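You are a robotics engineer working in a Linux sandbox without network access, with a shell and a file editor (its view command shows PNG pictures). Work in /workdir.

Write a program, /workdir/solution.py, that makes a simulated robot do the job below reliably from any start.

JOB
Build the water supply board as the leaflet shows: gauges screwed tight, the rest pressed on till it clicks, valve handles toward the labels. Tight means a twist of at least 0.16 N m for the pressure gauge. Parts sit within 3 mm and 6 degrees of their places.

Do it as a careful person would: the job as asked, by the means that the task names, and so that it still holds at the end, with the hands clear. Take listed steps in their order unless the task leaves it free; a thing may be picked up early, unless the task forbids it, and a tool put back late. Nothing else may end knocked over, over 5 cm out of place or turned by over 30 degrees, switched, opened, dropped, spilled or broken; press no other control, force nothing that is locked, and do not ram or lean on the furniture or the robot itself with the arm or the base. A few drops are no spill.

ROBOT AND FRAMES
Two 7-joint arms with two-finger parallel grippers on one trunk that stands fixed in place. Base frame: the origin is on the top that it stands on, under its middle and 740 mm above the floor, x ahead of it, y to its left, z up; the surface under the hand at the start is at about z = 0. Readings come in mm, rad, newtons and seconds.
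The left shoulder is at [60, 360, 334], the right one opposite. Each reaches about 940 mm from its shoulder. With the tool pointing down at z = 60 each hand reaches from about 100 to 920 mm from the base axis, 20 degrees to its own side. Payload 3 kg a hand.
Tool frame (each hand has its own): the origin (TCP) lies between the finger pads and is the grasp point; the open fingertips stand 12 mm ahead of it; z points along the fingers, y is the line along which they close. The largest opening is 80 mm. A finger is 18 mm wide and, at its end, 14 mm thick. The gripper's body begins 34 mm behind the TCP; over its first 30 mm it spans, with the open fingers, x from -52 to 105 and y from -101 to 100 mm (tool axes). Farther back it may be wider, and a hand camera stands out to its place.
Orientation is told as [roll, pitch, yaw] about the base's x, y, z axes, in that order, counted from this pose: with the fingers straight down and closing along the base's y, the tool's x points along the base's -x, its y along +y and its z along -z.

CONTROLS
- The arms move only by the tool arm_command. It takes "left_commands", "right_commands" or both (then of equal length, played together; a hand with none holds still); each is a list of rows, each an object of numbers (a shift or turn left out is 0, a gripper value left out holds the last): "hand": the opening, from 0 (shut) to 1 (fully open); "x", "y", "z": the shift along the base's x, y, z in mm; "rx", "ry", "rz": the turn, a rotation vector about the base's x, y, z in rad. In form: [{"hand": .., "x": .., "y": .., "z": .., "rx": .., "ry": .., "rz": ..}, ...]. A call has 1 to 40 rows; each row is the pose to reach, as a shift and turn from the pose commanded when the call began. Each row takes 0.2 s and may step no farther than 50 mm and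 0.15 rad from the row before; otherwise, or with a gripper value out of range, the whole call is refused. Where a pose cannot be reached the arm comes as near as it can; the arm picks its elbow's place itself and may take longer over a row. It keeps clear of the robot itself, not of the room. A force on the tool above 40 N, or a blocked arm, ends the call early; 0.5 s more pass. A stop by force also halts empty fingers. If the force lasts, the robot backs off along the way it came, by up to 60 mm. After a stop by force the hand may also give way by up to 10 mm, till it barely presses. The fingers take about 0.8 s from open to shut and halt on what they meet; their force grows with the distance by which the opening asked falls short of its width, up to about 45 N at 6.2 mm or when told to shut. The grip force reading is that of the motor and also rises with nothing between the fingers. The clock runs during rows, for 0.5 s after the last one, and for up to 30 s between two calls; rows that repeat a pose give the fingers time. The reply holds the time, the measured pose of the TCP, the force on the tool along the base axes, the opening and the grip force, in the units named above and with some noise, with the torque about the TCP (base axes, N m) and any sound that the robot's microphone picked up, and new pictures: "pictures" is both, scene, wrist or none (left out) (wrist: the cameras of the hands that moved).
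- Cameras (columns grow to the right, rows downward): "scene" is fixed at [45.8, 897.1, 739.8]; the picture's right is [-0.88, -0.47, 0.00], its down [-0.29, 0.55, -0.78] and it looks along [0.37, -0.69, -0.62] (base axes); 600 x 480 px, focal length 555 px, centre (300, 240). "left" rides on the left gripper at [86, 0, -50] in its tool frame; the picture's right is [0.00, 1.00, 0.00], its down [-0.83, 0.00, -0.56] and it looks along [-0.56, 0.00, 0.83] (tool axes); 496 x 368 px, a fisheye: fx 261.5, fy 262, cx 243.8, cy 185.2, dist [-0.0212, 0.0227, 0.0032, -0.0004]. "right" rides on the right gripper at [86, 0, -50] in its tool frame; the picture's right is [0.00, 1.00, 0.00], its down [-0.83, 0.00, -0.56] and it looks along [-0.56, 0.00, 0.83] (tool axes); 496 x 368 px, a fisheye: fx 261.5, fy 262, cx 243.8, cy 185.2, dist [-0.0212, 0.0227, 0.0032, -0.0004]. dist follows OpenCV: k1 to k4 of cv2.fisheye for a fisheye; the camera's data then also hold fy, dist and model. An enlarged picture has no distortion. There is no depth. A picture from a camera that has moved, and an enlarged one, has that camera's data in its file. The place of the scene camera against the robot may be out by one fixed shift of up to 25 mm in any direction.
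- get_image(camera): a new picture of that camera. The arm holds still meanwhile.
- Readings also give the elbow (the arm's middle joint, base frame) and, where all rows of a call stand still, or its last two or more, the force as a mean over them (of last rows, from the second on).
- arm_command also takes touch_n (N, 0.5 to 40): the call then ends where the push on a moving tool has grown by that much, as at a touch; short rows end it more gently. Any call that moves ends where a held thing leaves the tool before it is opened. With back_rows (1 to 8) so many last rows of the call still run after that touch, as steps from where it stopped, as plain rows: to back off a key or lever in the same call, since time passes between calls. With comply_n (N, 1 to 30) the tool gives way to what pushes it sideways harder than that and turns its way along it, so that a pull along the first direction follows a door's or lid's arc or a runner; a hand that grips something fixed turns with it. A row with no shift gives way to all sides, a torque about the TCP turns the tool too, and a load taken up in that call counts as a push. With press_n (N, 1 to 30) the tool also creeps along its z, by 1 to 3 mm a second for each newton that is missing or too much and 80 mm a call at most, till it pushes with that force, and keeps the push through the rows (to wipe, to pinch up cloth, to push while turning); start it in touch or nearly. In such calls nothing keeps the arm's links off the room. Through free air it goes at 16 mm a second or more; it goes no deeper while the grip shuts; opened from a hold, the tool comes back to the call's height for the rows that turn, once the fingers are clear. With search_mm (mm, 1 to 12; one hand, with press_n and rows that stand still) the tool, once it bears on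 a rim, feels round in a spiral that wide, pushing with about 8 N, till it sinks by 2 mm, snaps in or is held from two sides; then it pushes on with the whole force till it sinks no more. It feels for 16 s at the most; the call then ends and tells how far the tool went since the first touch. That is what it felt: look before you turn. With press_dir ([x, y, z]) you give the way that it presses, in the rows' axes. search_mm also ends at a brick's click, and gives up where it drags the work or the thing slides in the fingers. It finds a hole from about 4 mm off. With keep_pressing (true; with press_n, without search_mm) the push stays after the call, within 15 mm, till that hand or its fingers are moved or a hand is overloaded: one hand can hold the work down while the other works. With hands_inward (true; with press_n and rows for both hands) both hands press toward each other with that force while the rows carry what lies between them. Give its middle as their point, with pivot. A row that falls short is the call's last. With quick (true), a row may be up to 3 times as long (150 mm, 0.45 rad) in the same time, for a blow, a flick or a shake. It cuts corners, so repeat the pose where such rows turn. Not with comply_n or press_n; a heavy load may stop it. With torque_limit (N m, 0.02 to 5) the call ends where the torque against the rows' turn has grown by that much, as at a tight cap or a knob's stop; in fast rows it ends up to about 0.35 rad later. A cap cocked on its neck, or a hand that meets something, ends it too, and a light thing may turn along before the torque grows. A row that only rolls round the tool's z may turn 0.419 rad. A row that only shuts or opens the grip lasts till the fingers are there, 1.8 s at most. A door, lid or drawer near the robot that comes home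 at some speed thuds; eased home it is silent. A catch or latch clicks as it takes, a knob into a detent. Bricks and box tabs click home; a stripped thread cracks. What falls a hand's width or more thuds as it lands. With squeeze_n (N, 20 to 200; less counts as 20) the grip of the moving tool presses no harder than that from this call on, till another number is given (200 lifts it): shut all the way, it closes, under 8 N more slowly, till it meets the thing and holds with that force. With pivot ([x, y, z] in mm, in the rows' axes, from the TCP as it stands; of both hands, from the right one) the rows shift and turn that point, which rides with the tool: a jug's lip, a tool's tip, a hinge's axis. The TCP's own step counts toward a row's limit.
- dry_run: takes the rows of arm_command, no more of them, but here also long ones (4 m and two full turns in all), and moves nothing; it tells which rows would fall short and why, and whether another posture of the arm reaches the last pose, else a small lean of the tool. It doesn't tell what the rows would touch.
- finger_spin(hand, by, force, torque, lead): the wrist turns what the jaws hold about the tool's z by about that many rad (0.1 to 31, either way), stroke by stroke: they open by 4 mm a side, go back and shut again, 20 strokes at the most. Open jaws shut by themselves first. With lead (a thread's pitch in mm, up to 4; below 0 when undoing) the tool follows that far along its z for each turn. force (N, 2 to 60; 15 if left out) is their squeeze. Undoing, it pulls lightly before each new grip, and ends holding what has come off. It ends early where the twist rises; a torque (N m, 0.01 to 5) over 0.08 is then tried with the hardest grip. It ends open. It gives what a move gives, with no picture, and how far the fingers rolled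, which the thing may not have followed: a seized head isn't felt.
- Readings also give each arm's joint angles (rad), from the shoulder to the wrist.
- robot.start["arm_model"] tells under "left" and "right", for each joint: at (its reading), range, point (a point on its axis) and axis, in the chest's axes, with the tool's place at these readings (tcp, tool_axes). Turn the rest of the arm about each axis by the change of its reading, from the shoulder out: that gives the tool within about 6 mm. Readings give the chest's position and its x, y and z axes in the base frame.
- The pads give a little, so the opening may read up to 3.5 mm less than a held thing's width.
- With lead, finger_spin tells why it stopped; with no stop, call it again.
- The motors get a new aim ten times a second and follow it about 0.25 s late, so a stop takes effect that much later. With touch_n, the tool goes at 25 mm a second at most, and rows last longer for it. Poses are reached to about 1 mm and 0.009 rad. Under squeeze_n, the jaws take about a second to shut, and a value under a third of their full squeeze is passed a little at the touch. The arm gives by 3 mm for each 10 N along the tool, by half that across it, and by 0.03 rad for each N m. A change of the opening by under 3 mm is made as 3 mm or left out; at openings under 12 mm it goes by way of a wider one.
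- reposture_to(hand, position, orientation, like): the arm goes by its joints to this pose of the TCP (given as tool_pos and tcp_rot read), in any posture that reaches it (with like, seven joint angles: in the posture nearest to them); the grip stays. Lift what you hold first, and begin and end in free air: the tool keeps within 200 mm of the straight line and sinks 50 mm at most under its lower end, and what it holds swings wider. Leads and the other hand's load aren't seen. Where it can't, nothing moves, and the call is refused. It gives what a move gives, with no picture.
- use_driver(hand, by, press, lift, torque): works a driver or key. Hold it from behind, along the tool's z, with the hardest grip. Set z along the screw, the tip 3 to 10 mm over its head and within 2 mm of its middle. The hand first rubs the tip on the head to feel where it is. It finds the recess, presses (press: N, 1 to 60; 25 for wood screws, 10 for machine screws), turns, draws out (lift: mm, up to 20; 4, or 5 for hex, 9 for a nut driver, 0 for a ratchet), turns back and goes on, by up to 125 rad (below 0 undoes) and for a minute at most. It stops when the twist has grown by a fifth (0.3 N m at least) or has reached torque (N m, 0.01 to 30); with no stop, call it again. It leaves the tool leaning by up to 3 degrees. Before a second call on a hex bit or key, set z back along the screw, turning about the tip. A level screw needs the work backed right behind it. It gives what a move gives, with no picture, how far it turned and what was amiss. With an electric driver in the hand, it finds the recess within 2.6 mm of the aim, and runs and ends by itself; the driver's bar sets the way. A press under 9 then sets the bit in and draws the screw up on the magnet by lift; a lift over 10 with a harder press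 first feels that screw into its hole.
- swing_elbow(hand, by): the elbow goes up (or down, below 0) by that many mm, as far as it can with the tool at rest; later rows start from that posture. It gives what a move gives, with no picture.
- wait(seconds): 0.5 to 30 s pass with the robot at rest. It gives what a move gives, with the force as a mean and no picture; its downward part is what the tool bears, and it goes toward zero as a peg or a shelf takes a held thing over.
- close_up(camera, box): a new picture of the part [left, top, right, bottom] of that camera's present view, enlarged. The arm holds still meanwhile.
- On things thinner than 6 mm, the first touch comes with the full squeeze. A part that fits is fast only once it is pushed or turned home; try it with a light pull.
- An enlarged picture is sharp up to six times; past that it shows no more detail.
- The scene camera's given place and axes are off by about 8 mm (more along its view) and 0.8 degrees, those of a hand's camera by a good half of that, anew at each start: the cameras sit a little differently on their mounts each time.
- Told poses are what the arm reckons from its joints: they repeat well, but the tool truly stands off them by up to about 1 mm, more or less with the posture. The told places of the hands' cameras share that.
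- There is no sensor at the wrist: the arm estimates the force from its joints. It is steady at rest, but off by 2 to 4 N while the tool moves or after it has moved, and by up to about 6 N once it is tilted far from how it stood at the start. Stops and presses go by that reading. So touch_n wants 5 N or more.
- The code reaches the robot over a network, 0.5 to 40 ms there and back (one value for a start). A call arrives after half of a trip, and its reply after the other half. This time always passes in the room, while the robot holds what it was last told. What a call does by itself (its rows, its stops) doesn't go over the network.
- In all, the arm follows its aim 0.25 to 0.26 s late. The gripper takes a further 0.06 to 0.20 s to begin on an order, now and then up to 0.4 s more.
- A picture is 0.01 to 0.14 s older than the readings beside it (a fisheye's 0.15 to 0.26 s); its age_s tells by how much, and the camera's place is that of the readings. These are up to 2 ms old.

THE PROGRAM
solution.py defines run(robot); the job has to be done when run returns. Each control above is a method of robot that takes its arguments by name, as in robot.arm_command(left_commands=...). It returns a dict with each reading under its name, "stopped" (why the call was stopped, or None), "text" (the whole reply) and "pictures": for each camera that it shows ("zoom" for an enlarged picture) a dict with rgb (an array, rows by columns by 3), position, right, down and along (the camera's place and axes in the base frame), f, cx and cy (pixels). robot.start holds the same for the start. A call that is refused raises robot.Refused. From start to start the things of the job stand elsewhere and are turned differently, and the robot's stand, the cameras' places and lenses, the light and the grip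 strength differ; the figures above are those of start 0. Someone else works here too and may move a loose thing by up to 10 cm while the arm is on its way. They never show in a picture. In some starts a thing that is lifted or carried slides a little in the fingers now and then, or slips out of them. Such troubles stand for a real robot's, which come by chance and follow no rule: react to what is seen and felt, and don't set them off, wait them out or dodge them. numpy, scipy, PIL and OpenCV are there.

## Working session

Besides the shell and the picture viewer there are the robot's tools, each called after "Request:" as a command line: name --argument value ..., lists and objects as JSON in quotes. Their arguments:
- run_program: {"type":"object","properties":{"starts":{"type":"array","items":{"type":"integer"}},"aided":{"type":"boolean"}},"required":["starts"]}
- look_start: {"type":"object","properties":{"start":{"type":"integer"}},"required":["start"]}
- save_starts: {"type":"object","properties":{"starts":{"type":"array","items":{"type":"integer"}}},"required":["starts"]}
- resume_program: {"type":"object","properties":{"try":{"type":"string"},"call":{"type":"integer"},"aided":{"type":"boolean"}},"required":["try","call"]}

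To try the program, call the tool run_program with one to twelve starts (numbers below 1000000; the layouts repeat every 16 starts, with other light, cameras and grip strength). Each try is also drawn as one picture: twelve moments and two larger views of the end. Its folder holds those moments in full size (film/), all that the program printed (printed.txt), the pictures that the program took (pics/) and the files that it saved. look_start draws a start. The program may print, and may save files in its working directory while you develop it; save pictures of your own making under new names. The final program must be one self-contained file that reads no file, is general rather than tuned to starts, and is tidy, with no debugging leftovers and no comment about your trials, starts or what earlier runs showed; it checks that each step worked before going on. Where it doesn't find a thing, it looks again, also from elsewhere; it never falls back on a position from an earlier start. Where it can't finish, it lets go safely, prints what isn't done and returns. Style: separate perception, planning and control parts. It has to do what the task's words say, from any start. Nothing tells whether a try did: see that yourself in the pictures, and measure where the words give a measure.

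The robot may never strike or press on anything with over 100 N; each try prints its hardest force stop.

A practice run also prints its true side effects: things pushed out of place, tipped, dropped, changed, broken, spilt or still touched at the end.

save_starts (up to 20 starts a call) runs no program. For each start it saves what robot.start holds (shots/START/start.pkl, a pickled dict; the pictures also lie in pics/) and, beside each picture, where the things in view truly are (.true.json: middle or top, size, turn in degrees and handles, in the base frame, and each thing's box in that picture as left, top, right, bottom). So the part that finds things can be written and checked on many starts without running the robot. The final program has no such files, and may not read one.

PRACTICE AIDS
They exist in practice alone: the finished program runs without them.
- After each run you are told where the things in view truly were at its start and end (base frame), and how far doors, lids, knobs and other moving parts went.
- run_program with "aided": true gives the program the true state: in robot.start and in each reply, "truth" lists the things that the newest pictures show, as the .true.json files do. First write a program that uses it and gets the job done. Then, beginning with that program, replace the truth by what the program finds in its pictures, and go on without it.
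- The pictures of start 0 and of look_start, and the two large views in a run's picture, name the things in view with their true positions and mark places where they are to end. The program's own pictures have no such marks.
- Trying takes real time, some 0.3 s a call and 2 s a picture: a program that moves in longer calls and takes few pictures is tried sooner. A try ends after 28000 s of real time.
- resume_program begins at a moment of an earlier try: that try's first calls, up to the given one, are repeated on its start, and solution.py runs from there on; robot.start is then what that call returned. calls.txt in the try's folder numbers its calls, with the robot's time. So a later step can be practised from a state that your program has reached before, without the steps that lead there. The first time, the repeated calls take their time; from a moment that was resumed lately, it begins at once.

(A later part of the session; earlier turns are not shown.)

```bash
cd /workdir; sed -n 1,300p src/40_planning.py
```

```text
# ======================================================================================================
# Planning
# ======================================================================================================

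class Bench:
    """What is known of the workplace."""

    def __init__(self, board):
        self.board = board
        self.pegboard = NOTHING
        self.loose = []
        self.fitted = {}

    def seat(self, place):
        return self.board @ shift(ROW_X[place.row], 0, CLIP_FLOOR) @ place.seat

    def missing(self, kind):
        """How many parts of a kind are still needed and not yet found."""
        needed = sum(place.kind is kind and place not in self.fitted for place in PLACES)
        return max(0, needed - sum(part.kind is kind for part in self.loose))

    def furniture(self):
        return (LEAFLET + NEXT_BENCH).moved(self.board)

    def things(self, but=()):
        """All that lies on the bench."""
        parts = [part for part in [*self.fitted.values(), *self.loose] if part not in but]
        return sum((part.body for part in parts), (BOARD_BASE + BOARD_LABELS).moved(self.board) + self.pegboard)

    def obstacles(self, but=()):
        return self.things(but) + self.furniture() + BENCH_TOP.moved(self.board)

    def lane(self):
        """Where things are carried: so that one that slips doesn't fall far, nor off the bench."""
        return Body([block('', *zip(BENCH_LOW + 50, BENCH_HIGH - 50), (0, 300))]).moved(self.board)

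    def finished(self):
        """The parts as they will stand on the finished board."""
        return sum((place.kind.body.moved(self.seat(place)) for place in PLACES), NOTHING)

    def grid(self, pitch, border):
        """Points spread over the bench top."""
        xs, ys = (np.linspace(low + border, high - border, int(round((high - low - 2 * border) / pitch)) + 1)
                  for low, high in zip(BENCH_LOW, BENCH_HIGH))
        return carry(self.board, np.array([(x, y, 0) for y in ys for x in xs]))


JOINT_WEIGHT = np.array([1.2, 1.2, 0.8, 0.8, 0.5, 0.5, 0.3])
HOME = np.array([0.0, -0.45, 0.0, 2.2, 0.0, 1.35, 0.0])
PARKED = np.array([0.45, -0.3, -1.3, 1.9, 0.0, 1.44, 0.0])
ROOM_LOW, ROOM_HIGH = np.array([-330, -880, 0]), np.array([950, 880, 1150])
MARGIN = 12


def joint_distance(a, b):
    return np.linalg.norm((a - b) * JOINT_WEIGHT, axis=-1)


def strain(joints):
    """How awkward a posture is: joints near their ends, or the elbow and the forearm twisted."""
    return (0.15 / (to_end(joints) + 0.02)).sum(-1) + 0.25 * joints[..., 2] ** 2 + 0.1 * joints[..., 4] ** 2


@dataclass
class Way:
    """Poses for the tool to go straight through, and the posture in which the arm starts on them."""
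    poses: list
    posture: np.ndarray
    cost: float


class Space:
    """The room of one arm while the other rests.

    In transit all of the arm stays above the floor height, and its load within the lane.
    """

    def __init__(self, hand, obstacles, other_joints=PARKED, lane=NOTHING, floor=68):
        self.hand, self.lane, self.floor = hand, lane, floor
        solids = (obstacles + MAST + FEET[OTHER[hand]]).solids
        self.tall = Body(s for s in solids if s.corners[:, 2].max() > floor)
        self.low = Body(s for s in solids if floor / 2 < s.corners[:, 2].max() <= floor)
        self.other = ball_centres(OTHER[hand], other_joints)
        self.load = np.zeros((0, 3))

    def beside(self, other_joints):
        space = copy.copy(self)
        space.other = ball_centres(OTHER[self.hand], other_joints)
        return space

    def carrying(self, kind, grasp):
        space = copy.copy(self)
        space.load = carry(inverse(grasp.local), kind.samples)
        return space

    def room(self, joints, in_transit=True):
        """For each posture, the least distance from the arm to anything; at work, the hand doesn't count."""
        centres = np.concatenate([ball_centres(self.hand, joints), carry(tool_pose(self.hand, joints), self.load)], 1)
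        radii, links = np.r_[BALL_RADII, [10] * len(self.load)], np.r_[BALL_LINKS, [8] * len(self.load)]
        chosen = links < (9 if in_transit else 8)
        centres, radii, links = centres[:, chosen], radii[chosen], links[chosen]
        gaps = np.minimum((centres - ROOM_LOW).min(-1), (ROOM_HIGH - centres).min(-1))
        floor = self.floor - MARGIN if in_transit else self.floor / 2 - MARGIN
        gaps[:, links > 2] = np.minimum(gaps, centres[..., 2] - floor)[:, links > 2]
        for mine, body in ((links > 0, self.tall), (links > 4, FEET[self.hand]),
                           (links == 8, COLUMNS) if in_transit else (links > 2, self.low)):
            gaps[:, mine] = np.minimum(gaps[:, mine], body.distance(centres[:, mine], 120))
        for mine, theirs, their_radii in ((links >= 7, centres[:, links <= 3], radii[links <= 3]),
                                          (links > 2, self.other[None], BALL_RADII)):
            apart = np.linalg.norm(centres[:, mine, None] - theirs[:, None], axis=-1) - their_radii
            gaps[:, mine] = np.minimum(gaps[:, mine], apart.min(-1))
        return (gaps - radii).min(1)

    def stray(self, joints):
        """For each posture, how far the load is outside its lane."""
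        if not len(self.load):
            return np.zeros(len(joints))
        return self.lane.distance(carry(tool_pose(self.hand, joints), self.load.mean(0)), 500).clip(0, None)

    def reach(self, poses, near, from_transit=True):
        """The best way for the tool to go straight through the poses, or None."""
        options = postures(self.hand, poses[0])
        if len(options):
            options = options[self.room(options, from_transit) > (MARGIN if from_transit else MARGIN / 2)]
        if not len(options):
            return None
        latest, cost = options, strain(options)
        for T in poses[1:]:
            further = postures(self.hand, T, 144)
            if not len(further):
                return None
            steps = joint_distance(latest[:, None], further)
            latest = further[steps.argmin(1)]
            blocked = (steps.min(1) > 0.8) | (self.room(latest, in_transit=False) < MARGIN / 2)
            cost = cost + strain(latest) / len(poses) + 100 * blocked
        cost = np.where(cost < 10, cost + joint_distance(options, near), np.inf)
        return Way(poses, options[cost.argmin()], cost.min()) if cost.min() < np.inf else None

    def route(self, start, goal, chance, direct=True):
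        """Postures to pass through, the goal last, or None."""
        ends = np.array([start, goal])
        tight, leeway = self.room(ends) - 2, self.stray(ends).max() + 15

        def free(a, b):
            steps = np.linspace(a, b, int(joint_distance(a, b) / 0.03) + 3)
            margin = (tight + 40 * joint_distance(steps[:, None], ends)).min(1).clip(None, MARGIN)
            return (self.room(steps) > margin).all() and self.stray(steps).max() < leeway

        if direct and free(start, goal):
            return [goal]
        for scatter in (0.15, 0.3, 0.45, 0.6):
            along, homeward = chance.uniform(-0.3, 1.3, (250, 1)).clip(0, 1), chance.uniform(0, 1, (250, 1))
            vias = start + along * (goal - start)
            vias += homeward * (HOME - vias) * (0.5, 1, 1, 1, 1, 1, 0) + chance.normal(0, scatter, vias.shape)
            vias = vias.clip(JOINT_LOW + 0.15, JOINT_HIGH - 0.15)
            nodes = np.concatenate([ends, vias[(self.room(vias) > 3 * MARGIN) & (self.stray(vias) < leeway)][:45]])
            way = shortest_way(nodes, free)
            if way:
                return way
            leeway += 60
        return None


def shortest_way(nodes, free):
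    """The nodes that lead from the first to the second, in steps that are free; or None."""
    lengths = joint_distance(nodes[:, None], nodes) + 0.2
    lengths[0, 1] = lengths[1, 0] = 0
    checked = set()
    for _ in range(150):
        before = dijkstra(lengths, indices=0, return_predecessors=True)[1]
        if before[1] < 0:
            break
        way = [1]
        while way[0]:
            way.insert(0, before[way[0]])
        for a, b in zip(way, way[1:]):
            if (a, b) not in checked and not free(nodes[a], nodes[b]):
                lengths[a, b] = lengths[b, a] = 0
                break
            checked.add((a, b))
        else:
            return list(nodes[way[1:]])
    return None


def plan_look(space, near, points, distance, blockers, earlier=(), azimuths=range(0, 360, 30), elevations=(56, 72)):
    """A posture from which the hand's camera sees the points, from another side than the earlier eyes did."""
    target, options = points.mean(0), []
    for azimuth, elevation in itertools.product(azimuths, elevations):
        level = carry(turn(UP, azimuth * DEG), EX)
        outward = level * np.cos(elevation * DEG) + UP * np.sin(elevation * DEG)
        eye = target + distance * outward
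        if eye[0] < 70:
            continue
        apart = min([angle_between(outward, other - target) for other in earlier], default=np.pi)
        fault = 12 * blockers.blocks(eye, points).mean() + 8 * ramp(apart, 55 * DEG, 10 * DEG)
        for roll in (0, 50, -50):
            camera = pose(eye, axes_from(-outward, np.cross(level, UP))) @ turn(UP, roll * DEG)
            options.append((fault + abs(roll) / 100, camera @ inverse(CAMERA_MOUNT)))
    best = (np.inf, None)
    for fault, T in sorted(options, key=lambda option: option[0]):
        way = space.reach([T], near) if fault + 1 < best[0] else None
        if way and fault + way.cost < best[0]:
            best = (fault + way.cost, way.posture)
    return best[1]


@dataclass(eq=False)
class Grasp:
    """The tool's pose in a part's frame, the point that the fingers shut on and the width that they find there.

    The fingers come down turned by the skew, and as a rule turn the part straight as they shut.
    """
    local: np.ndarray
    point: tuple
    width: float
    upright: bool = False
    merit: float = 0.0
    spare: float = 12.0
    skew: float = 0.0

    @property
    def opening(self):
        return self.width + self.spare + 24 * abs(self.skew)

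    def tool(self, part):
        T = part.pose @ self.local
        if not self.skew:
            return T
        pivot = carry(part.pose, self.point)
        return pose(pivot) @ turn(UP, self.skew) @ pose(-pivot) @ T


@lru_cache(maxsize=None)
def hand_skin(opening):
    """Points on the fingers, and on the rest of the hand."""
    solids = hand_body(opening).solids
    return Body(solids[:4]).skin(6), Body(solids[4:]).skin(14)


def clearance(poses, points, obstacles, reach):
    """For each pose, the least distance from the points to the obstacles; below zero it is only rough."""
    room = obstacles.distance(carry(poses, points[::11]), reach).min(1)
    room[room > 0] = obstacles.distance(carry(poses[room > 0], points), reach).min(1)
    return room


def hand_room(poses, opening, obstacles):
    """For each tool pose, the least distance to the obstacles from the fingers and from the rest of the hand."""
    rooms = [clearance(poses.reshape(-1, 4, 4), points, obstacles, 15) for points in hand_skin(round(opening))]
    return np.reshape(rooms, (2, *poses.shape[:-2]))


def upright_grasps(kind):
    """The grasps from above by which a part can be fitted.

    Those are best that show the camera a valve's handle. On a header the hand may lean, to give the arm room.
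    """
    point, width = kind.upright
    yaws, leans = (range(-165, 181, 15), [0]) if kind in FITTINGS else ((0, 180), (0, 20, -20))
    return [Grasp(pose(point) @ turn(EY, lean * DEG) @ turn(UP, (yaw + 180) * DEG) @ FINGERS_DOWN, point, width, True,
                  10.0 - abs(lean) / 7 - (0 if kind.is_round else abs(yaw) / 90)) for yaw in yaws for lean in leans]


@lru_cache(maxsize=64)
def side_grasps(kind, up):
    """All other grasps that come down steeply enough on a part, in whose frame the vertical is up."""
    angles = np.arange(0, 360, 7.5) * DEG
    rays = np.stack([np.cos(angles), np.sin(angles), 0 * angles], 1)
    across = [(np.cross(UP, ray), ray * np.sin(lean) + UP * np.cos(lean))
              for ray in rays[::2] for lean in angles[:25:2]]
    along = [(UP, ray) for ray in rays]
    grasps = []
    for holds, ways, base in ((kind.grips, across, 0.0), (kind.pinches, along, -3.0)):
        ways = [(closing, outward) for closing, outward in ways
                if outward @ up > np.cos(50 * DEG) and abs(closing @ up) < np.sin(33 * DEG)]
        for (rank, (point, width)), (closing, outward), flip, rise in itertools.product(
                enumerate(holds), ways, (1, -1), (3.5, 7, 10)):
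            local = pose(point + rise * outward, axes_from(-outward, flip * np.cross(outward, closing)))
            merit = base - 0.25 * rank - 0.035 * rise ** 2 - 3 * angle_between(outward, up) - 4 * abs(closing @ up)
            grasps.append(Grasp(local, point, width, merit=merit))
    return grasps


def cramped_grasps(part, obstacles):
    """Grasps for a lying part in a tight spot, found by varying those that leave the most room for their lean."""
    chance, up = np.random.default_rng(0), unit(part.pose[2, :3] * (1, 1, 0))
    low, high = np.array([(-55 * DEG, 55 * DEG), (-28 * DEG, 28 * DEG), (3, 10), (-5, 5)]).T
    holds = [(hold, UP) for hold in part.kind.grips] + [(hold, np.cross(up, UP)) for hold in part.kind.pinches]
    for ((point, width), across), flip in itertools.product(holds, (1, -1)):
        level = pose(point, axes_from(-up, flip * across))
        trials = chance.uniform(low, high, (300, 4))
        for _ in range(6):
            grasps = [Grasp(level @ turn(EY, lean) @ shift(aside, 0, -rise), point, width, skew=skew,
                            merit=-4 * abs(skew) - 0.2 * rise) for lean, skew, rise, aside in trials]
            fingers, rest = hand_room(np.array([grasp.tool(part) for grasp in grasps]), width + 15, obstacles)
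            merits = np.minimum(np.minimum(fingers + 2, rest), 6) + [0.3 * grasp.merit for grasp in grasps]
            order = np.argsort(-merits)
```

```bash
cd /workdir; sed -n 300,560p src/40_planning.py
```

```text
            order = np.argsort(-merits)
            best = order[np.sort(np.unique(np.round(trials[order, 0] / (3 * DEG)), return_index=True)[1])][:10]
            if merits[best[0]] < -12:
                break
            scatter = chance.normal(0, 0.07, (len(best), 15, 4)) * (high - low)
            trials = np.r_[trials[best], (trials[best, None] + scatter).reshape(-1, 4).clip(low, high)]
        yield from (grasps[k] for k in best)


def candidate_grasps(part, obstacles):
    """Batches of grasps for a resting part, the plainest first."""
    plain = [grasp for grasp in upright_grasps(part.kind) if grasp.tool(part)[2, 2] < -np.cos(50 * DEG)]
    plain += side_grasps(part.kind, tuple(part.pose[2, :3].round(2)))
    yield plain
    if part.kind in FITTINGS and abs(part.pose[2, 2]) < 0.5:
        yield [replace(grasp, skew=skew) for grasp in plain for skew in (-18 * DEG, 18 * DEG)]
        yield list(cramped_grasps(part, obstacles))
        yield [replace(grasp, skew=skew) for grasp in plain for skew in (-35 * DEG, 35 * DEG)]


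def above(T, height=45):
    """The pose from which the tool comes down to another: as straight above it as the pads allow."""
    closing = T[:3, 1]
    return pose(height * unit(UP - closing[2] * closing)) @ T


def free_grasps(part, obstacles, grasps, is_wanted):
    """Those of the grasps that are wanted and for which the hand has room, best first."""
    body, found = part.body, []
    for opening in {round(grasp.opening) for grasp in grasps}:
        group = [grasp for grasp in grasps if round(grasp.opening) == opening]
        poses = np.array([grasp.tool(part) for grasp in group])
        rest = clearance(poses, hand_skin(0)[1], obstacles, 13)
        group, poses, rest = list(itertools.compress(group, rest > 2)), poses[rest > 2], rest[rest > 2]
        for spare in (12, 7) if group else ():
            points = hand_skin(round(replace(group[0], spare=spare).opening))[0]
            fingers = clearance(poses, points, obstacles, 4)
            merits = 1.2 * np.minimum(fingers, 3.3) + 0.4 * np.minimum(rest, 12) + 0.25 * spare
            found += [replace(group[k], merit=group[k].merit + merits[k], spare=spare)
                      for k in np.flatnonzero(fingers > 0.8)]
    obstacles = obstacles + body
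    for grasp in filter(is_wanted, sorted(found, key=lambda grasp: -grasp.merit)):
        T = grasp.tool(part)
        if (hand_room(T, grasp.opening + 6 - grasp.spare, body) > (1, 3)).all():
            if hand_room(np.array([above(T, height) for height in (12, 26, 45)]), grasp.opening, obstacles).min() > 0.8:
                yield grasp


def taking_grasps(grasps, held, margin=2.0):
    """Those of the grasps by which the other hand can take over a part so held, best first.

    Fingers that close across the giver's are best: between them the two pairs of pads set the part straight.
    """
    if not grasps:
        return []
    poses = inverse(held.local) @ np.array([grasp.local for grasp in grasps])
    giver = hand_body(held.width) + Body(hand_body(held.width + 12).solids[:4])
    fingers, rest = np.min([hand_room(shift(z=-away) @ poses @ shift(z=-back), opening, giver)
                            for opening, back, away in ((grasps[0].width, 0, 0), (grasps[0].width, 0, -20),
                                                        (grasps[0].opening, 0, 0), (grasps[0].opening, 20, 0))], 0)
    merits = (np.minimum(fingers, 4) + 0.2 * np.minimum(rest, 15) - 5 * np.abs(poses[:, 1, 1])
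              + [grasp.merit for grasp in grasps])
    return [grasps[k] for k in np.argsort(-merits, kind='stable') if fingers[k] > margin and rest[k] > 3 * margin]


ENTRIES = [65 * UP, 40 * UP] + [carry(turn(UP, bearing * DEG), offset) for offset in ((90, 0, 65), (170, 0, 45))
                                for bearing in range(0, 360, 45)] + [15 * UP]


def plan_way_down(space, T, opening, obstacles, near=HOME):
    """A clear way down to a tool pose, from where the arm can swing with the space's load; or None."""
    over = above(T)
    if not space.reach([over, T], near, from_transit=False):
        return None
    for offset in ENTRIES:
        line = np.array([pose(share * offset) @ over for share in np.linspace(1, 0.15, 7)])
        way = space.reach([line[0], over, T], near)
        if way and min(hand_room(line, opening, obstacles).min(), obstacles.distance(carry(line, space.load)).min()) > 3:
            return way
    return None


def plan_seatings(bench, space, grasp, place, near=HOME):
    """Ways to bring a held part down on its place."""
    obstacles = bench.obstacles([bench.fitted.get(place)]) + KEEP_OFF
    space = space.carrying(place.kind, grasp)
    for yaw in range(0, 360, 30) if place.kind.is_round else (0,):
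        T = bench.seat(place) @ turn(UP, yaw * DEG) @ grasp.local
        way = hand_room(T, grasp.opening, obstacles).min() > 1.5 and plan_way_down(space, T, grasp.opening, obstacles, near)
        if way:
            yield way


def seating_grasps(bench, place):
    """For each hand, the upright grasps with which it reaches a place most at ease."""
    grasps, found = upright_grasps(place.kind), {}
    for hand in HANDS:
        space = Space(hand, bench.obstacles())
        costs = np.array([min((way.cost for way in plan_seatings(bench, space, grasp, place)), default=np.inf)
                          for grasp in (grasps[:1] if place.kind.is_round else grasps)])
        found[hand] = list(itertools.compress(grasps, itertools.cycle(costs < costs.min() + 1.6)))
    return found


@dataclass
class Pick:
    hand: str
    part: Part
    grasp: Grasp
    way: Way

    def resembles(self, other):
        move, rotation = difference(self.way.poses[-1], other.way.poses[-1])
        return self.hand == other.hand and np.linalg.norm(move) < 12 and np.linalg.norm(rotation) < 20 * DEG


def plan_picks(part, obstacles, finals=None):
    """Ways to pick up a part, best first.

    With finals, the grasps by which each hand can fit it, only those that are one of them or lead to one.
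    """
    def attitude(hand, grasp):
        return hand, grasp.point, grasp.upright, *grasp.tool(part)[:3, :2].round(3).flat

    def serves(hand, grasp):
        if attitude(hand, grasp) in out_of_reach:
            return False
        if finals is None:
            return True
        if grasp.upright:
            return any(np.allclose(grasp.local, final.local) for final in finals[hand])
        alike = (hand, *grasp.local[2].round(1), np.linalg.norm(grasp.local[:2, 3]).round(1))
        if alike not in passable:
            passable[alike] = part.kind in FITTINGS and bool(taking_grasps(finals[OTHER[hand]], grasp))
        return passable[alike]

    spaces = {hand: Space(hand, obstacles) for hand in HANDS if from_arm(hand, part.centre) < 930}
    obstacles, passable, out_of_reach = obstacles + KEEP_OFF, {}, set()
    nearby = obstacles.near(part.centre, 330)
    for grasps in candidate_grasps(part, nearby):
        useful = free_grasps(part, nearby, grasps, lambda grasp: any(serves(hand, grasp) for hand in spaces))
        for grasp in itertools.islice(useful, 150):
            ways = {hand: plan_way_down(spaces[hand].carrying(part.kind, grasp), grasp.tool(part), grasp.opening,
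                                        obstacles) for hand in spaces if serves(hand, grasp)}
            out_of_reach.update(attitude(hand, grasp) for hand, way in ways.items() if not way)
            for hand in sorted(filter(ways.get, ways), key=lambda hand: ways[hand].cost):
                yield Pick(hand, part, grasp, ways[hand])


def from_arm(hand, points):
    return np.linalg.norm((points - arm_base(hand)[:3, 3])[..., :2], axis=-1)


def nearer_hand(point):
    return 'left' if point[1] > 0 else 'right'


def gets_shut_in(bench, part):
    """Whether a loose fitting would be in the way of the finished board, or out of reach beside it."""
    finished = bench.finished()
    gap = finished.distance(carry(part.pose, part.kind.samples), 200).min()
    if part.kind not in FITTINGS or gap > 150:
        return False
    return gap < 10 or not any(plan_picks(part, bench.obstacles(bench.loose) + finished))


@dataclass
class Meeting:
    giving: Way
    taking: Way
    grasp: Grasp


STAND_OFF = shift(z=-70)


def plan_meetings(bench, giver, held, finals, near):
    """Ways for the hands to meet over the bench, so that the other takes a part upright; best first."""
    taker, obstacles = OTHER[giver], bench.obstacles()
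    spots = bench.grid(90, 130)
    over_board = BOARD_BASE.moved(bench.board).distance(spots) < 40
    faults = np.abs(spots - (380, 0, 0)) @ (1 / 250, 1 / 300, 0) + 1.2 * over_board
    faults += 10 * ((bench.furniture() + TRUNK).distance(spots, 150) < 130)
    options, grasps = [], taking_grasps(finals, held) or taking_grasps(finals, held, 0.8)
    for (rank, grasp), k, yaw, tip, height in itertools.product(
            enumerate(grasps[:4]), np.argsort(faults)[:8], (0, 30, -30, 60, -60), (0, 25, -25), (175, 260)):
        fault = faults[k] + 0.6 * rank + abs(yaw) / 90 + abs(tip) / 60 + height / 120
        options.append((fault, grasp, pose(spots[k] + height * UP) @ turn(UP, yaw * DEG) @ turn(EX, tip * DEG)))
    options.sort(key=lambda option: option[0])
    spaces = {hand: Space(hand, obstacles) for hand in HANDS}
    for batch in range(0, len(options), 60):
        found = []
        for fault, grasp, spot in options[batch:batch + 60]:
            a, b = held.local[:3, 2], grasp.local[:3, 2]
            between = pose(grasp.local[:3, 3], axes_from(a + b + 0.01 * held.local[:3, 0], a - b))
            T = spot @ pose(axes=axes_from(-UP, -SIDE[giver] * EY)) @ inverse(between)
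            giving = spaces[giver].reach([T @ held.local, T @ held.local @ STAND_OFF], near)
            taking = giving and spaces[taker].beside(giving.posture).reach(
                [T @ grasp.local @ STAND_OFF, T @ grasp.local], HOME)
            if taking:
                found.append((fault + giving.cost + taking.cost, Meeting(giving, taking, grasp)))
        yield from (meeting for _, meeting in sorted(found, key=lambda entry: entry[0])[:3])


def resting_poses(kind, grasp):
    """Poses over the origin in which to let go of a held part: the way of resting that leaves the tool the most
    upright, and else as it hangs from the upright tool."""
    outward = -grasp.local[:3, 2]
    rests = kind.rests
    if kind.is_round:
        rests = [rest @ turn(UP, heading(rest[2]) - heading(outward)) for rest in rests]
    steadiest = max(rests, key=lambda rest: rest[2, :3] @ outward - 0.2 * (0.2 < abs(rest[2, 2]) < 0.9))
    for attitude in (steadiest, FINGERS_DOWN @ pose(axes=grasp.local[:3, :3].T)):
        T = attitude @ pose(-kind.middle)
        T = shift(z=-carry(T, kind.body.corners())[:, 2].min()) @ T
        if hand_room(T @ grasp.local, grasp.opening, BENCH_TOP)[1] > 4:
            yield T


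def plan_put_downs(bench, space, kind, grasp, rest, start, finals):
    """Ways to lay a held part so on a free spot of the bench: those first from where it can go to its place."""
    spots, obstacles, lane = bench.grid(45, 110), bench.obstacles() + KEEP_OFF, bench.lane()
    around = bench.things() + bench.finished() + bench.furniture() + TRUNK
    room = around.distance(spots + 12 * UP, 110)
    cramped = ramp((bench.furniture() + MAST).distance(spots + 12 * UP, 200), 170, 0)
    space = space.carrying(kind, grasp)
    pickers = [hand for hand in HANDS if finals[hand if rest[2, 2] > 0.7 else OTHER[hand]]] or HANDS
    farthest = np.maximum(from_arm(space.hand, spots), np.min([from_arm(hand, spots) for hand in pickers], 0))
    awkward = ramp(COLUMNS.distance(spots, 300), 260, 60) + 4 * ramp(farthest, 730, 900)
    order, spare = np.argsort(np.linalg.norm(spots - start, axis=1) / 25 + 80 * (cramped + awkward) - room), []
    for gap, spot in itertools.product((15, 5), spots[order]):
        ways = []
        for yaw in range(0, 360, 30):
            T = pose(spot) @ turn(UP, yaw * DEG) @ rest
            tool, samples = T @ grasp.local, carry(T, kind.samples)
            if (around.distance(samples).min() > gap and lane.distance(samples).max() < 1
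                    and hand_room(tool, grasp.opening, obstacles)[1] > 4):
                ways.append(plan_way_down(space, tool, grasp.opening, obstacles))
        for way in sorted(filter(None, ways), key=lambda way: way.cost)[:2]:
            laid = Part(kind, way.poses[-1] @ inverse(grasp.local))
            if len(spare) > 11 or any(plan_picks(laid, bench.obstacles() + bench.finished(), finals)):
                yield way
            else:
                spare.append(way)
    yield from spare
```

```bash
cd /workdir; cat src/50_control.py
```

```text
# ======================================================================================================
# Control
# ======================================================================================================

class Setback(Exception):
    """A step didn't go as planned. where is the spot that needs another look, if there is one."""

    def __init__(self, message, where=None):
        super().__init__(message)
        self.where = where


class Refusal(Setback):
    """The robot refused a call."""


class Rig:
    """The robot, its latest readings, and the number of clicks that it has heard."""

    def __init__(self, robot):
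        self.robot, self.readings, self.clicks, self.arms = robot, dict(robot.start), 0, {}
        self.arms = {hand: Arm(self, hand) for hand in HANDS}

    def call(self, control, **arguments):
        try:
            reply = getattr(self.robot, control)(**arguments)
        except self.robot.Refused as refusal:
            raise Refusal(f'{control} was refused: {refusal}') from refusal
        self.readings.update(reply)
        self.clicks += any(sound in str(reply.get('heard')) for sound in ('snap', 'click'))
        for arm in self.arms.values():
            arm.check_hold()
        return reply

    def body(self):
        return sum((arm_body(arm.hand, arm.joints) + hand_body(arm.opening).moved(arm.pose)
                    for arm in self.arms.values()), TRUNK)


class Arm:
    """One arm with its hand and camera, and the kind of part that it holds, by which grasp."""

    def __init__(self, rig, hand):
        self.rig, self.hand = rig, hand
        self.load, self.grasp = None, None
        self.trail, self.way = [], None
        self.calibration, self.chance = Calibration(), np.random.default_rng(0)
        self.lens = View(rig.call('get_image', camera=hand)['pictures'][hand], np.eye(4), self.calibration)

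    def reading(self, name):
        return np.array(self.rig.readings[f'{self.hand}_{name}'], float)

    @property
    def pose(self):
        axes = Rotation.from_euler('xyz', self.reading('tcp_rot')).as_matrix()
        return pose(self.reading('tool_pos'), axes) @ FINGERS_DOWN

    @property
    def joints(self):
        return self.reading('joint angles')

    @property
    def opening(self):
        return float(self.reading('grip_width'))

    @property
    def part(self):
        return Part(self.load, self.pose @ inverse(self.grasp.local))

    def picture(self, scenery=NOTHING):
        reply = self.rig.call('get_image', camera=self.hand)
        return View(reply['pictures'][self.hand], self.pose, self.calibration, self.rig.body() + scenery)

    def sight(self, scenery=NOTHING):
        """The camera as it now stands, without a new picture."""
        self.lens.tool, self.lens.cover = self.pose, self.rig.body() + scenery
        self.lens.update()
        return self.lens

    def close_up(self, centre, half, scenery=NOTHING):
        """A picture of all within half of a point, enlarged unless that fills the view."""
        middle = self.sight().project(centre).clip(20, self.lens.size - 20)
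        radius = self.lens.focal[0] * np.arctan(half / np.linalg.norm(centre - self.lens.eye))
        if radius > 175:
            return self.picture(scenery)
        box = np.r_[(middle - radius).clip(0, None), np.minimum(middle + radius, self.lens.size)]
        reply = self.rig.call('close_up', camera=self.hand, box=[int(round(edge)) for edge in box])
        return View(reply['pictures']['zoom'], self.pose, self.calibration, self.rig.body() + scenery)

    def check_hold(self):
        if self.load and self.opening < 3:
            lost, self.load = self.part, None
            raise Setback(f'the {lost.kind.name} slipped out of the {self.hand} hand', lost.centre)

    def command(self, rows, **options):
        return self.rig.call('arm_command', **{f'{self.hand}_commands': rows}, **options)

    def rows(self, path, step):
        """Rows that lead the tool straight through the poses, at most step apart."""
        start, rows = self.pose, []
        for a, b in zip([start, *path], path):
            move, rotation = difference(a, b)
            count = int(max(np.linalg.norm(move), 200 * np.linalg.norm(rotation)) / step) + 1
            for share in np.arange(1, count + 1) / count:
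                T = pose(share * move + a[:3, 3]) @ turn(rotation, share) @ pose(axes=a[:3, :3])
                values = np.concatenate(difference(start, T)).tolist()
                rows.append(dict(zip(('x', 'y', 'z', 'rx', 'ry', 'rz'), values)))
        return rows

    def can_follow(self, path):
        reply = self.rig.call('dry_run', **{f'{self.hand}_commands': self.rows(path, 30)})
        return not any('fall short' in key for key in reply)

    def short_of(self, T):
        return np.linalg.norm(T[:3, 3] - self.pose[:3, 3])

    def move(self, *path, step=20):
        """Goes straight through the poses in free air. A jolt as it lifts off something doesn't end that."""
        for _ in range(4):
            start, rows = self.pose, self.rows(path, step)
            stopped = self.command(rows + rows[-1:])['stopped']
            if stopped and rows[0]['z'] > 1 and self.short_of(start) < 4:
                continue
            if stopped or self.short_of(path[-1]) < 1.5:
                break
            path = path[-1:]
        if self.short_of(path[-1]) > 8:
            raise Setback(f'the {self.hand} hand was held up')

    def feel(self, T, force=8):
        """Goes slowly toward a pose, till it touches something. Returns how far it stopped short."""
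        self.command(self.rows([T], max(2.5, self.short_of(T) / 36)), touch_n=force)
        return self.short_of(T)

    def rise_to(self, height):
        self.move(shift(z=height - self.pose[2, 3]) @ self.pose)

    def leave(self):
        """Goes back up the way by which it came down."""
        if self.way:
            entry, over, _ = self.way.poses
            lifted = above(self.pose, max(0.0, over[2, 3] - self.pose[2, 3]))
            self.move(lifted, pose(entry[:3, 3], lifted[:3, :3]))
            self.way = None

    def travel(self, space, goal):
        """Goes by its joints to a posture. Returns whether it got there."""
        for attempt in range(4):
            route = space.route(self.joints, goal, self.chance, direct=attempt == 0)
            if route is None:
                return False
            for start, end in zip([self.joints, *route], route):
                self.trail.append(self.joints)
                if not self.swing(start, end):
                    break
            else:
                return True
        return False

    def step_back(self):
        """Retraces its last swing. Returns whether there was one."""
        return bool(self.trail) and self.swing(self.joints, self.trail.pop())

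    def swing(self, start, end):
        """Goes from one posture to another in short steps. Returns whether it could keep to that line."""
        line = np.linspace(start, end, int(np.abs(end - start).max() / 0.8) + 2)
        for last, posture in zip(line, line[1:]):
            if np.ptp(ball_centres(self.hand, np.array([self.joints, last])), axis=0).max() > 55:
                return False
            T = tool_pose(self.hand, posture)
            try:
                reply = self.rig.call('reposture_to', hand=self.hand, position=T[:3, 3].tolist(),
                                      orientation=roll_pitch_yaw(T @ FINGERS_DOWN).tolist(), like=posture.tolist())
            except Refusal:
                return False
            if reply['stopped'] and self.short_of(T) > 10:
                raise Setback(f'the {self.hand} arm was stopped: {reply["stopped"]}')
        return True

    def open(self, opening):
        self.load = None
        if abs(opening - self.opening) > 1.5:
            self.command([{'hand': min(opening / 80, 1.0)}])

    def shut(self):
        """Shuts the fingers with their whole force."""
        self.command([{'hand': 0.0}] * 2)

    def take(self, part, grasp):
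        """Feels its way to a part, and grips it."""
        T = grasp.tool(part)
        if self.feel(T) > 2.5:
            raise Setback(f'the {self.hand} hand touched something on its way to the {part.kind.name}', part.centre)
        self.shut()
        width = self.opening
        if not -3.5 < width - grasp.width < 3.5 + 24 * abs(grasp.skew):
            self.open(grasp.opening)
            raise Setback(f'the {self.hand} hand shut to {width:.0f} mm on the {part.kind.name}', part.centre)
        if width > grasp.width + 3.5:
            grasp = replace(grasp, local=inverse(part.pose) @ T, width=width, upright=False)
        self.load, self.grasp = part.kind, replace(grasp, skew=0.0, spare=12.0)

    def let_go(self):
        """Lowers what it holds till that bears on something, lets go and rises clear."""
        start = self.pose
        self.feel(shift(z=-start[2, 3]) @ start, 10)
        self.open(self.grasp.opening)
        self.move(pose(start[:3, 3], self.pose[:3, :3]))

    def press(self, force, seconds, **options):
        """Presses straight down."""
        self.command([{'z': 0.0}] * int(seconds / 0.2), press_n=force, press_dir=[0, 0, -1], **options)

    def shove(self, depth):
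        """Adds a short push to a press, for what takes more than a steady press may give."""
        self.command([{'z': -depth}, {'z': -depth}, {'z': 3.0}])

    def ease(self):
        """Takes the push off what the tool bears on."""
        for _ in range(3):
            push = self.reading('force')[2]
            if push < 6:
                return
            self.command([{'z': 0.3 * (push - 2)}])

    def screw(self, angle, torque):
        """Screws what stands between the fingers in, or out. Returns how far it turned, and whether it got tight."""
        self.load, turned = None, 0.0
        for _ in range(4):
            reply = self.rig.call('finger_spin', hand=self.hand, by=angle - turned, force=20, torque=torque,
                                  lead=np.copysign(GAUGE_PITCH, angle))
            turned += np.copysign(float(reply.get('fingers rolled', 0)), angle)
            if reply['stopped'] or abs(turned) > abs(angle) - 0.2:
                break
        return turned, 'rose to the torque' in reply['text']

    def twist(self, angle, torque):
        """Turns slowly about the vertical, unless that takes more than the torque."""
        T = self.pose
        T[:3] = np.c_[turn(UP, angle)[:3, :3] @ T[:3, :3], T[:3, 3]]
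        self.command(self.rows([T], 4), torque_limit=torque)
```

```bash
cd /workdir; sed -n 1,290p src/60_job.py
```

```text
# ======================================================================================================
# The job
# ======================================================================================================

class Crew:
    """The two arms at the bench: one works while the other keeps out of the way."""

    def __init__(self, robot):
        self.rig = Rig(robot)
        self.arms, self.bench = self.rig.arms, None

    def space(self, arm):
        other = self.arms[OTHER[arm.hand]]
        if self.bench is None:
            return Space(arm.hand, NOTHING, other.joints, floor=360)
        obstacles = self.bench.obstacles() + (other.part.body if other.load else NOTHING)
        space = Space(arm.hand, obstacles, other.joints, self.bench.lane())
        return space.carrying(arm.load, arm.grasp) if arm.load else space

    def travel(self, arm, posture):
        return arm.travel(self.space(arm), posture)

    def park(self, arm):
        while joint_distance(arm.joints, PARKED) > 0.2 and not self.travel(arm, PARKED):
            if not arm.step_back():
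                raise Setback(f'the {arm.hand} arm found no way to its rest')
        arm.trail.clear()

    def rest(self):
        for arm in self.arms.values():
            self.park(arm)

    def use(self, hand):
        self.park(self.arms[OTHER[hand]])
        return self.arms[hand]

    def can_start(self, arm, way):
        """Brings an arm to the start of a way. Returns whether it is there and can follow the way."""
        return self.travel(arm, way.posture) and arm.can_follow(way.poses[1:])

    def come_down(self, arm, ways):
        """Brings an arm over the end of the first way that it can follow. Returns that end, or None."""
        for way in itertools.islice(ways, 6):
            if self.can_start(arm, way):
                arm.way = way
                arm.move(way.poses[1])
                return way.poses[2]
        return None


class Scout:
    """Looks about, and keeps what is known of the bench up to date."""

    def __init__(self, crew):
        self.crew, self.pitches = crew, itertools.cycle((210, 210, 170))

    @property
    def bench(self):
        return self.crew.bench

    def scenery(self):
        return self.bench.furniture() if self.bench else NOTHING

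    def aim(self, arm, points, distance, earlier=(), blockers=NOTHING, **limits):
        """Brings the arm's camera to where it sees the points. Returns whether it could."""
        other = self.crew.arms[OTHER[arm.hand]]
        blockers += self.scenery() + TRUNK + arm_body(other.hand, other.joints)
        posture = plan_look(self.crew.space(arm), arm.joints, points, distance, blockers,
                            [view.eye for view in earlier], **limits)
        arm.open(80)
        return posture is not None and self.crew.travel(arm, posture)

    def get_bearings(self):
        """Finds the board, and learns from its labels how the cameras really sit."""
        for arm in self.crew.arms.values():
            arm.rise_to(max(430, arm.pose[2, 3]))
        for hand, (x, y) in itertools.product(HANDS, ((330, 0), (400, 200), (400, -200))):
            arm = self.crew.use(hand)
            if not self.aim(arm, np.array([(x, y, 0.0)]), 530, elevations=(72, 86)):
                continue
            board = find_board(arm.picture())
            if board is None:
                continue
            self.crew.bench = Bench(board)
            views = [view for hand in HANDS for view in self.view_labels(self.crew.use(hand))]
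            self.bench.board, scores = calibrate(board, views)
            if np.median(scores) > 0.6:
                return
            self.crew.bench = None
        raise Setback('the board was not found')

    def view_labels(self, arm):
        side, views = SIDE[arm.hand], []
        for y, distance, azimuth in ((0, 400, 180), (110, 210, 180), (-100, 210, 180), (-100, 210, 270),
                                     (0, 400, 270), (110, 210, 90), (0, 380, 90), (0, 210, 30)):
            centre = carry(self.bench.board, (-40, side * y, BOARD_TOP))
            if self.aim(arm, centre[None], distance, azimuths=[side * azimuth + k for k in (0, -20, 20)]):
                views.append(arm.close_up(centre, 0.68 * distance))
        return views

    def search(self, near=None):
        """Looks for the parts that are missing: near a point first, then all over the bench."""
        for around in ([] if near is None else [near]) + [None]:
            if any(map(self.bench.missing, KINDS_OF_PART)):
                self.survey(around)

    def survey(self, around):
        """Looks over the bench, or over all near a point, square by square and from two sides."""
        bench, pitch = self.bench, next(self.pitches)
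        tiles = [Tile(centre + BOARD_TOP * UP, pitch / 2, bench.furniture() + TRUNK)
                 for centre in bench.grid(pitch, pitch / 2) if around is None or np.abs(centre - around)[:2].max() < 250]
        for hand in HANDS:
            for tile in sorted(tiles, key=lambda tile: -SIDE[hand] * tile.centre[1]):
                for _ in range(3 if SIDE[hand] * tile.centre[1] > -60 else 0):
                    if tile.is_seen() or not self.aim(self.crew.use(hand), tile.unseen(), 2 * pitch, tile.views,
                                                      elevations=(62, 78)):
                        break
                    arm = self.crew.arms[hand]
                    sight = arm.sight(self.scenery())
                    for other in tiles:
                        if other is tile or other.gains_by(sight):
                            other.add(arm.close_up(other.centre, other.half + 60, self.scenery()))
        self.interpret([tile for tile in tiles if tile.views], around is None)

    def interpret(self, tiles, is_whole):
        """Brings the list of loose parts up to date from the tiles of a survey."""
        if not tiles:
            return
        bench = self.bench
        bench.loose = [part for part in bench.loose
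                       if not (part.kind in FITTINGS and any(tile.holds(part.centre) for tile in tiles))]
        views = [view for tile in tiles for view in tile.views]
        centres = np.array([tile.centre for tile in tiles])
        middle = (centres.min(0) + centres.max(0)) / 2
        overview = Patch(middle, np.abs(centres - middle).max() + 200, 5, views, bench.things()).merge()
        if is_whole:
            found = find_pegboard(overview, views, BOARD_BASE.moved(bench.board) + bench.furniture())
            bench.pegboard = NOTHING if found is None else PEGBOARD.moved(found)
        bench.loose += find_parts(overview, views, bench.things(), filter(bench.missing, HEADERS.values()))
        for tile in tiles:
            bench.loose += tile.parts(views, bench.things(), FITTINGS)

    def examine(self, part, hand):
        """Looks at a loose part and its neighbours from close by. Returns the part as it is now known."""
        bench, kind = self.bench, part.kind
        tile = Tile(part.centre, kind.radius + 45, NOTHING)
        standing = sum((other.body for other in bench.fitted.values()), NOTHING)
        for hand, distance in itertools.product((hand, OTHER[hand]), (210, 210, 310)):
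            if len(tile.views) < 2:
                arm = self.crew.use(hand)
                if self.aim(arm, carry(part.pose, kind.samples), distance + kind.radius, tile.views, standing):
                    tile.add(arm.close_up(tile.centre, tile.half + 45, self.scenery()))
        if not tile.views:
            return part
        kinds = FITTINGS if kind in FITTINGS else [kind]
        bench.loose = [other for other in bench.loose if not (other.kind in kinds and tile.holds(other.centre))]
        found = tile.parts(tile.views, bench.things(), kinds)
        bench.loose += found
        alike = [other for other in found if other.kind is kind]
        if not alike:
            raise Setback(f'the {kind.name} is no longer where it was', part.centre)
        return min(alike, key=lambda other: np.linalg.norm(other.centre - part.centre))

    def recheck(self, arm, part):
        """Takes a last look at a loose part from just over it."""
        view = arm.close_up(part.centre, part.kind.radius + 15, self.scenery())
        T, score = fit_pose(part.kind.body, part.pose, [view], self.bench.things([part]).near(part.centre, 200),
                            (3, 3, 0.3, 0.001, 0.001, 0.1), (4, 3, 2, 1.2))
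        if score < 0.25:
            raise Setback(f'the {part.kind.name} has moved', part.centre)
        part.pose = T

    def check_grip(self, arm, *helpers):
        """Sees how the part really lies in a hand. Returns that hand's view of it, and whether that is sure."""
        part = arm.part
        views = [each.close_up(part.centre, part.kind.radius + 25) for each in (arm, *helpers)]
        T, score = fit_held(part, arm.pose, views, self.bench.things().near(part.centre, 100))
        if score > SURE_HOLD:
            arm.grasp = replace(arm.grasp, local=inverse(T) @ arm.pose)
        return views[0], score > SURE_HOLD

    def sight_seat(self, arm, place):
        """The pose that the held part is to get, as the hand's camera sees it from just over the place."""
        view, is_sure = self.check_grip(arm)
        if not is_sure:
            raise Setback(f'the {place.kind.name} sits badly in the {arm.hand} hand')
        seat = find_seat(self.bench, place, view, arm.part.body)
        return seat @ turn(UP, heading((inverse(seat) @ arm.part.pose)[:3, 0])) if place.kind.is_round else seat

    def inspect(self, arm, place):
        """The pose of a place as the hand's camera sees it, and that of the part on it or None."""
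        part = self.bench.fitted[place]
        view = arm.close_up(part.centre, part.kind.radius + 25)
        seat = find_seat(self.bench, place, view)
        return seat, find_seated(part.kind, seat, view, self.bench.things([part]).near(part.centre, 200))


class Handler:
    """Picks parts up, passes them from hand to hand and puts them down."""

    def __init__(self, crew, scout):
        self.crew, self.scout, self.bench, self.tried = crew, scout, crew.bench, []

    def picks(self, part, finals=None):
        """Ways to pick a part up: those first that haven't been tried."""
        spare = []
        for pick in plan_picks(part, self.bench.obstacles([part]), finals):
            times = sum(map(pick.resembles, self.tried))
            if times == 0:
                yield pick
            elif times == 1:
                spare.append(pick)
        yield from spare

    def fetch(self, place):
        """Gets a part for the place into a hand, held so that it can be fitted. Returns that arm."""
        finals = seating_grasps(self.bench, place)
        for _ in range(5):
            part = self.scout.examine(*self.choose(place.kind, finals))
            arm = self.pick_up(self.picks(part, finals))
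            if arm:
                return arm if arm.grasp.upright else self.hand_over(arm, finals[OTHER[arm.hand]])
            self.make_room(part)
        raise Setback(f'no {place.kind.name} could be gripped')

    def choose(self, kind, finals):
        """The part to take next, and the hand to look at it with. Those near the board go while there is room."""
        finished = self.bench.finished()

        def rank(part):
            failures = sum(np.linalg.norm(pick.part.centre - part.centre) < 25 for pick in self.tried)
            return failures, finished.distance(part.centre, 2000)

        parts = sorted((part for part in self.bench.loose if part.kind is kind), key=rank)
        if not parts:
            raise Setback(f'no {kind.name} was found')
        pick = next((pick for part in parts for pick in self.picks(part, finals)), None)
        return (pick.part, pick.hand) if pick else (parts[0], nearer_hand(parts[0].centre))

    def pick_up(self, picks):
        """Lifts a part in the first of these ways that an arm can follow. Returns that arm, or None."""
        for pick in itertools.islice(picks, 6):
            self.tried.append(pick)
            arm, part = self.crew.use(pick.hand), pick.part
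            arm.open(pick.grasp.opening)
            if self.crew.come_down(arm, [pick.way]) is not None:
                self.scout.recheck(arm, part)
                arm.move(above(pick.grasp.tool(part), 38))
                arm.take(part, pick.grasp)
                self.bench.loose.remove(part)
                arm.leave()
                if pick.grasp.skew:
                    self.scout.check_grip(arm)
                return arm
        return None

    def hand_over(self, giver, finals):
        """Passes the part to the other hand, which takes it from above. Returns that arm."""
        crew, taker = self.crew, self.crew.arms[OTHER[giver.hand]]
        taker.open(finals[0].opening)
        for meeting in itertools.islice(plan_meetings(self.bench, giver.hand, giver.grasp, finals, giver.joints), 8):
            if crew.can_start(giver, meeting.giving) and crew.can_start(taker, meeting.taking):
                break
            crew.park(taker)
        else:
            raise Setback('the hands found no way to meet')
        grasp, stand_off = meeting.grasp, taker.pose
        try:
            taker.move(taker.pose @ shift(z=20))
            _, is_sure = self.scout.check_grip(giver, taker)
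            if not (is_sure and taking_grasps([grasp], giver.grasp, 0.3)):
                raise Setback(f'the {giver.load.name} has shifted too far to be passed on')
            taker.move(giver.part.pose @ grasp.local @ shift(z=-38))
            taker.take(giver.part, grasp)
        except Setback:
            taker.move(taker.pose @ shift(z=-min(40.0, taker.short_of(stand_off))), stand_off)
            raise
        try:
            giver.open(giver.grasp.opening)
        finally:
            giver.move(giver.pose @ STAND_OFF)
        crew.park(giver)
        return taker

    def put_down(self, arm):
        """Lays the held part on a free spot from where it can be taken well."""
        bench, kind = self.bench, arm.load
        self.crew.use(arm.hand)
```

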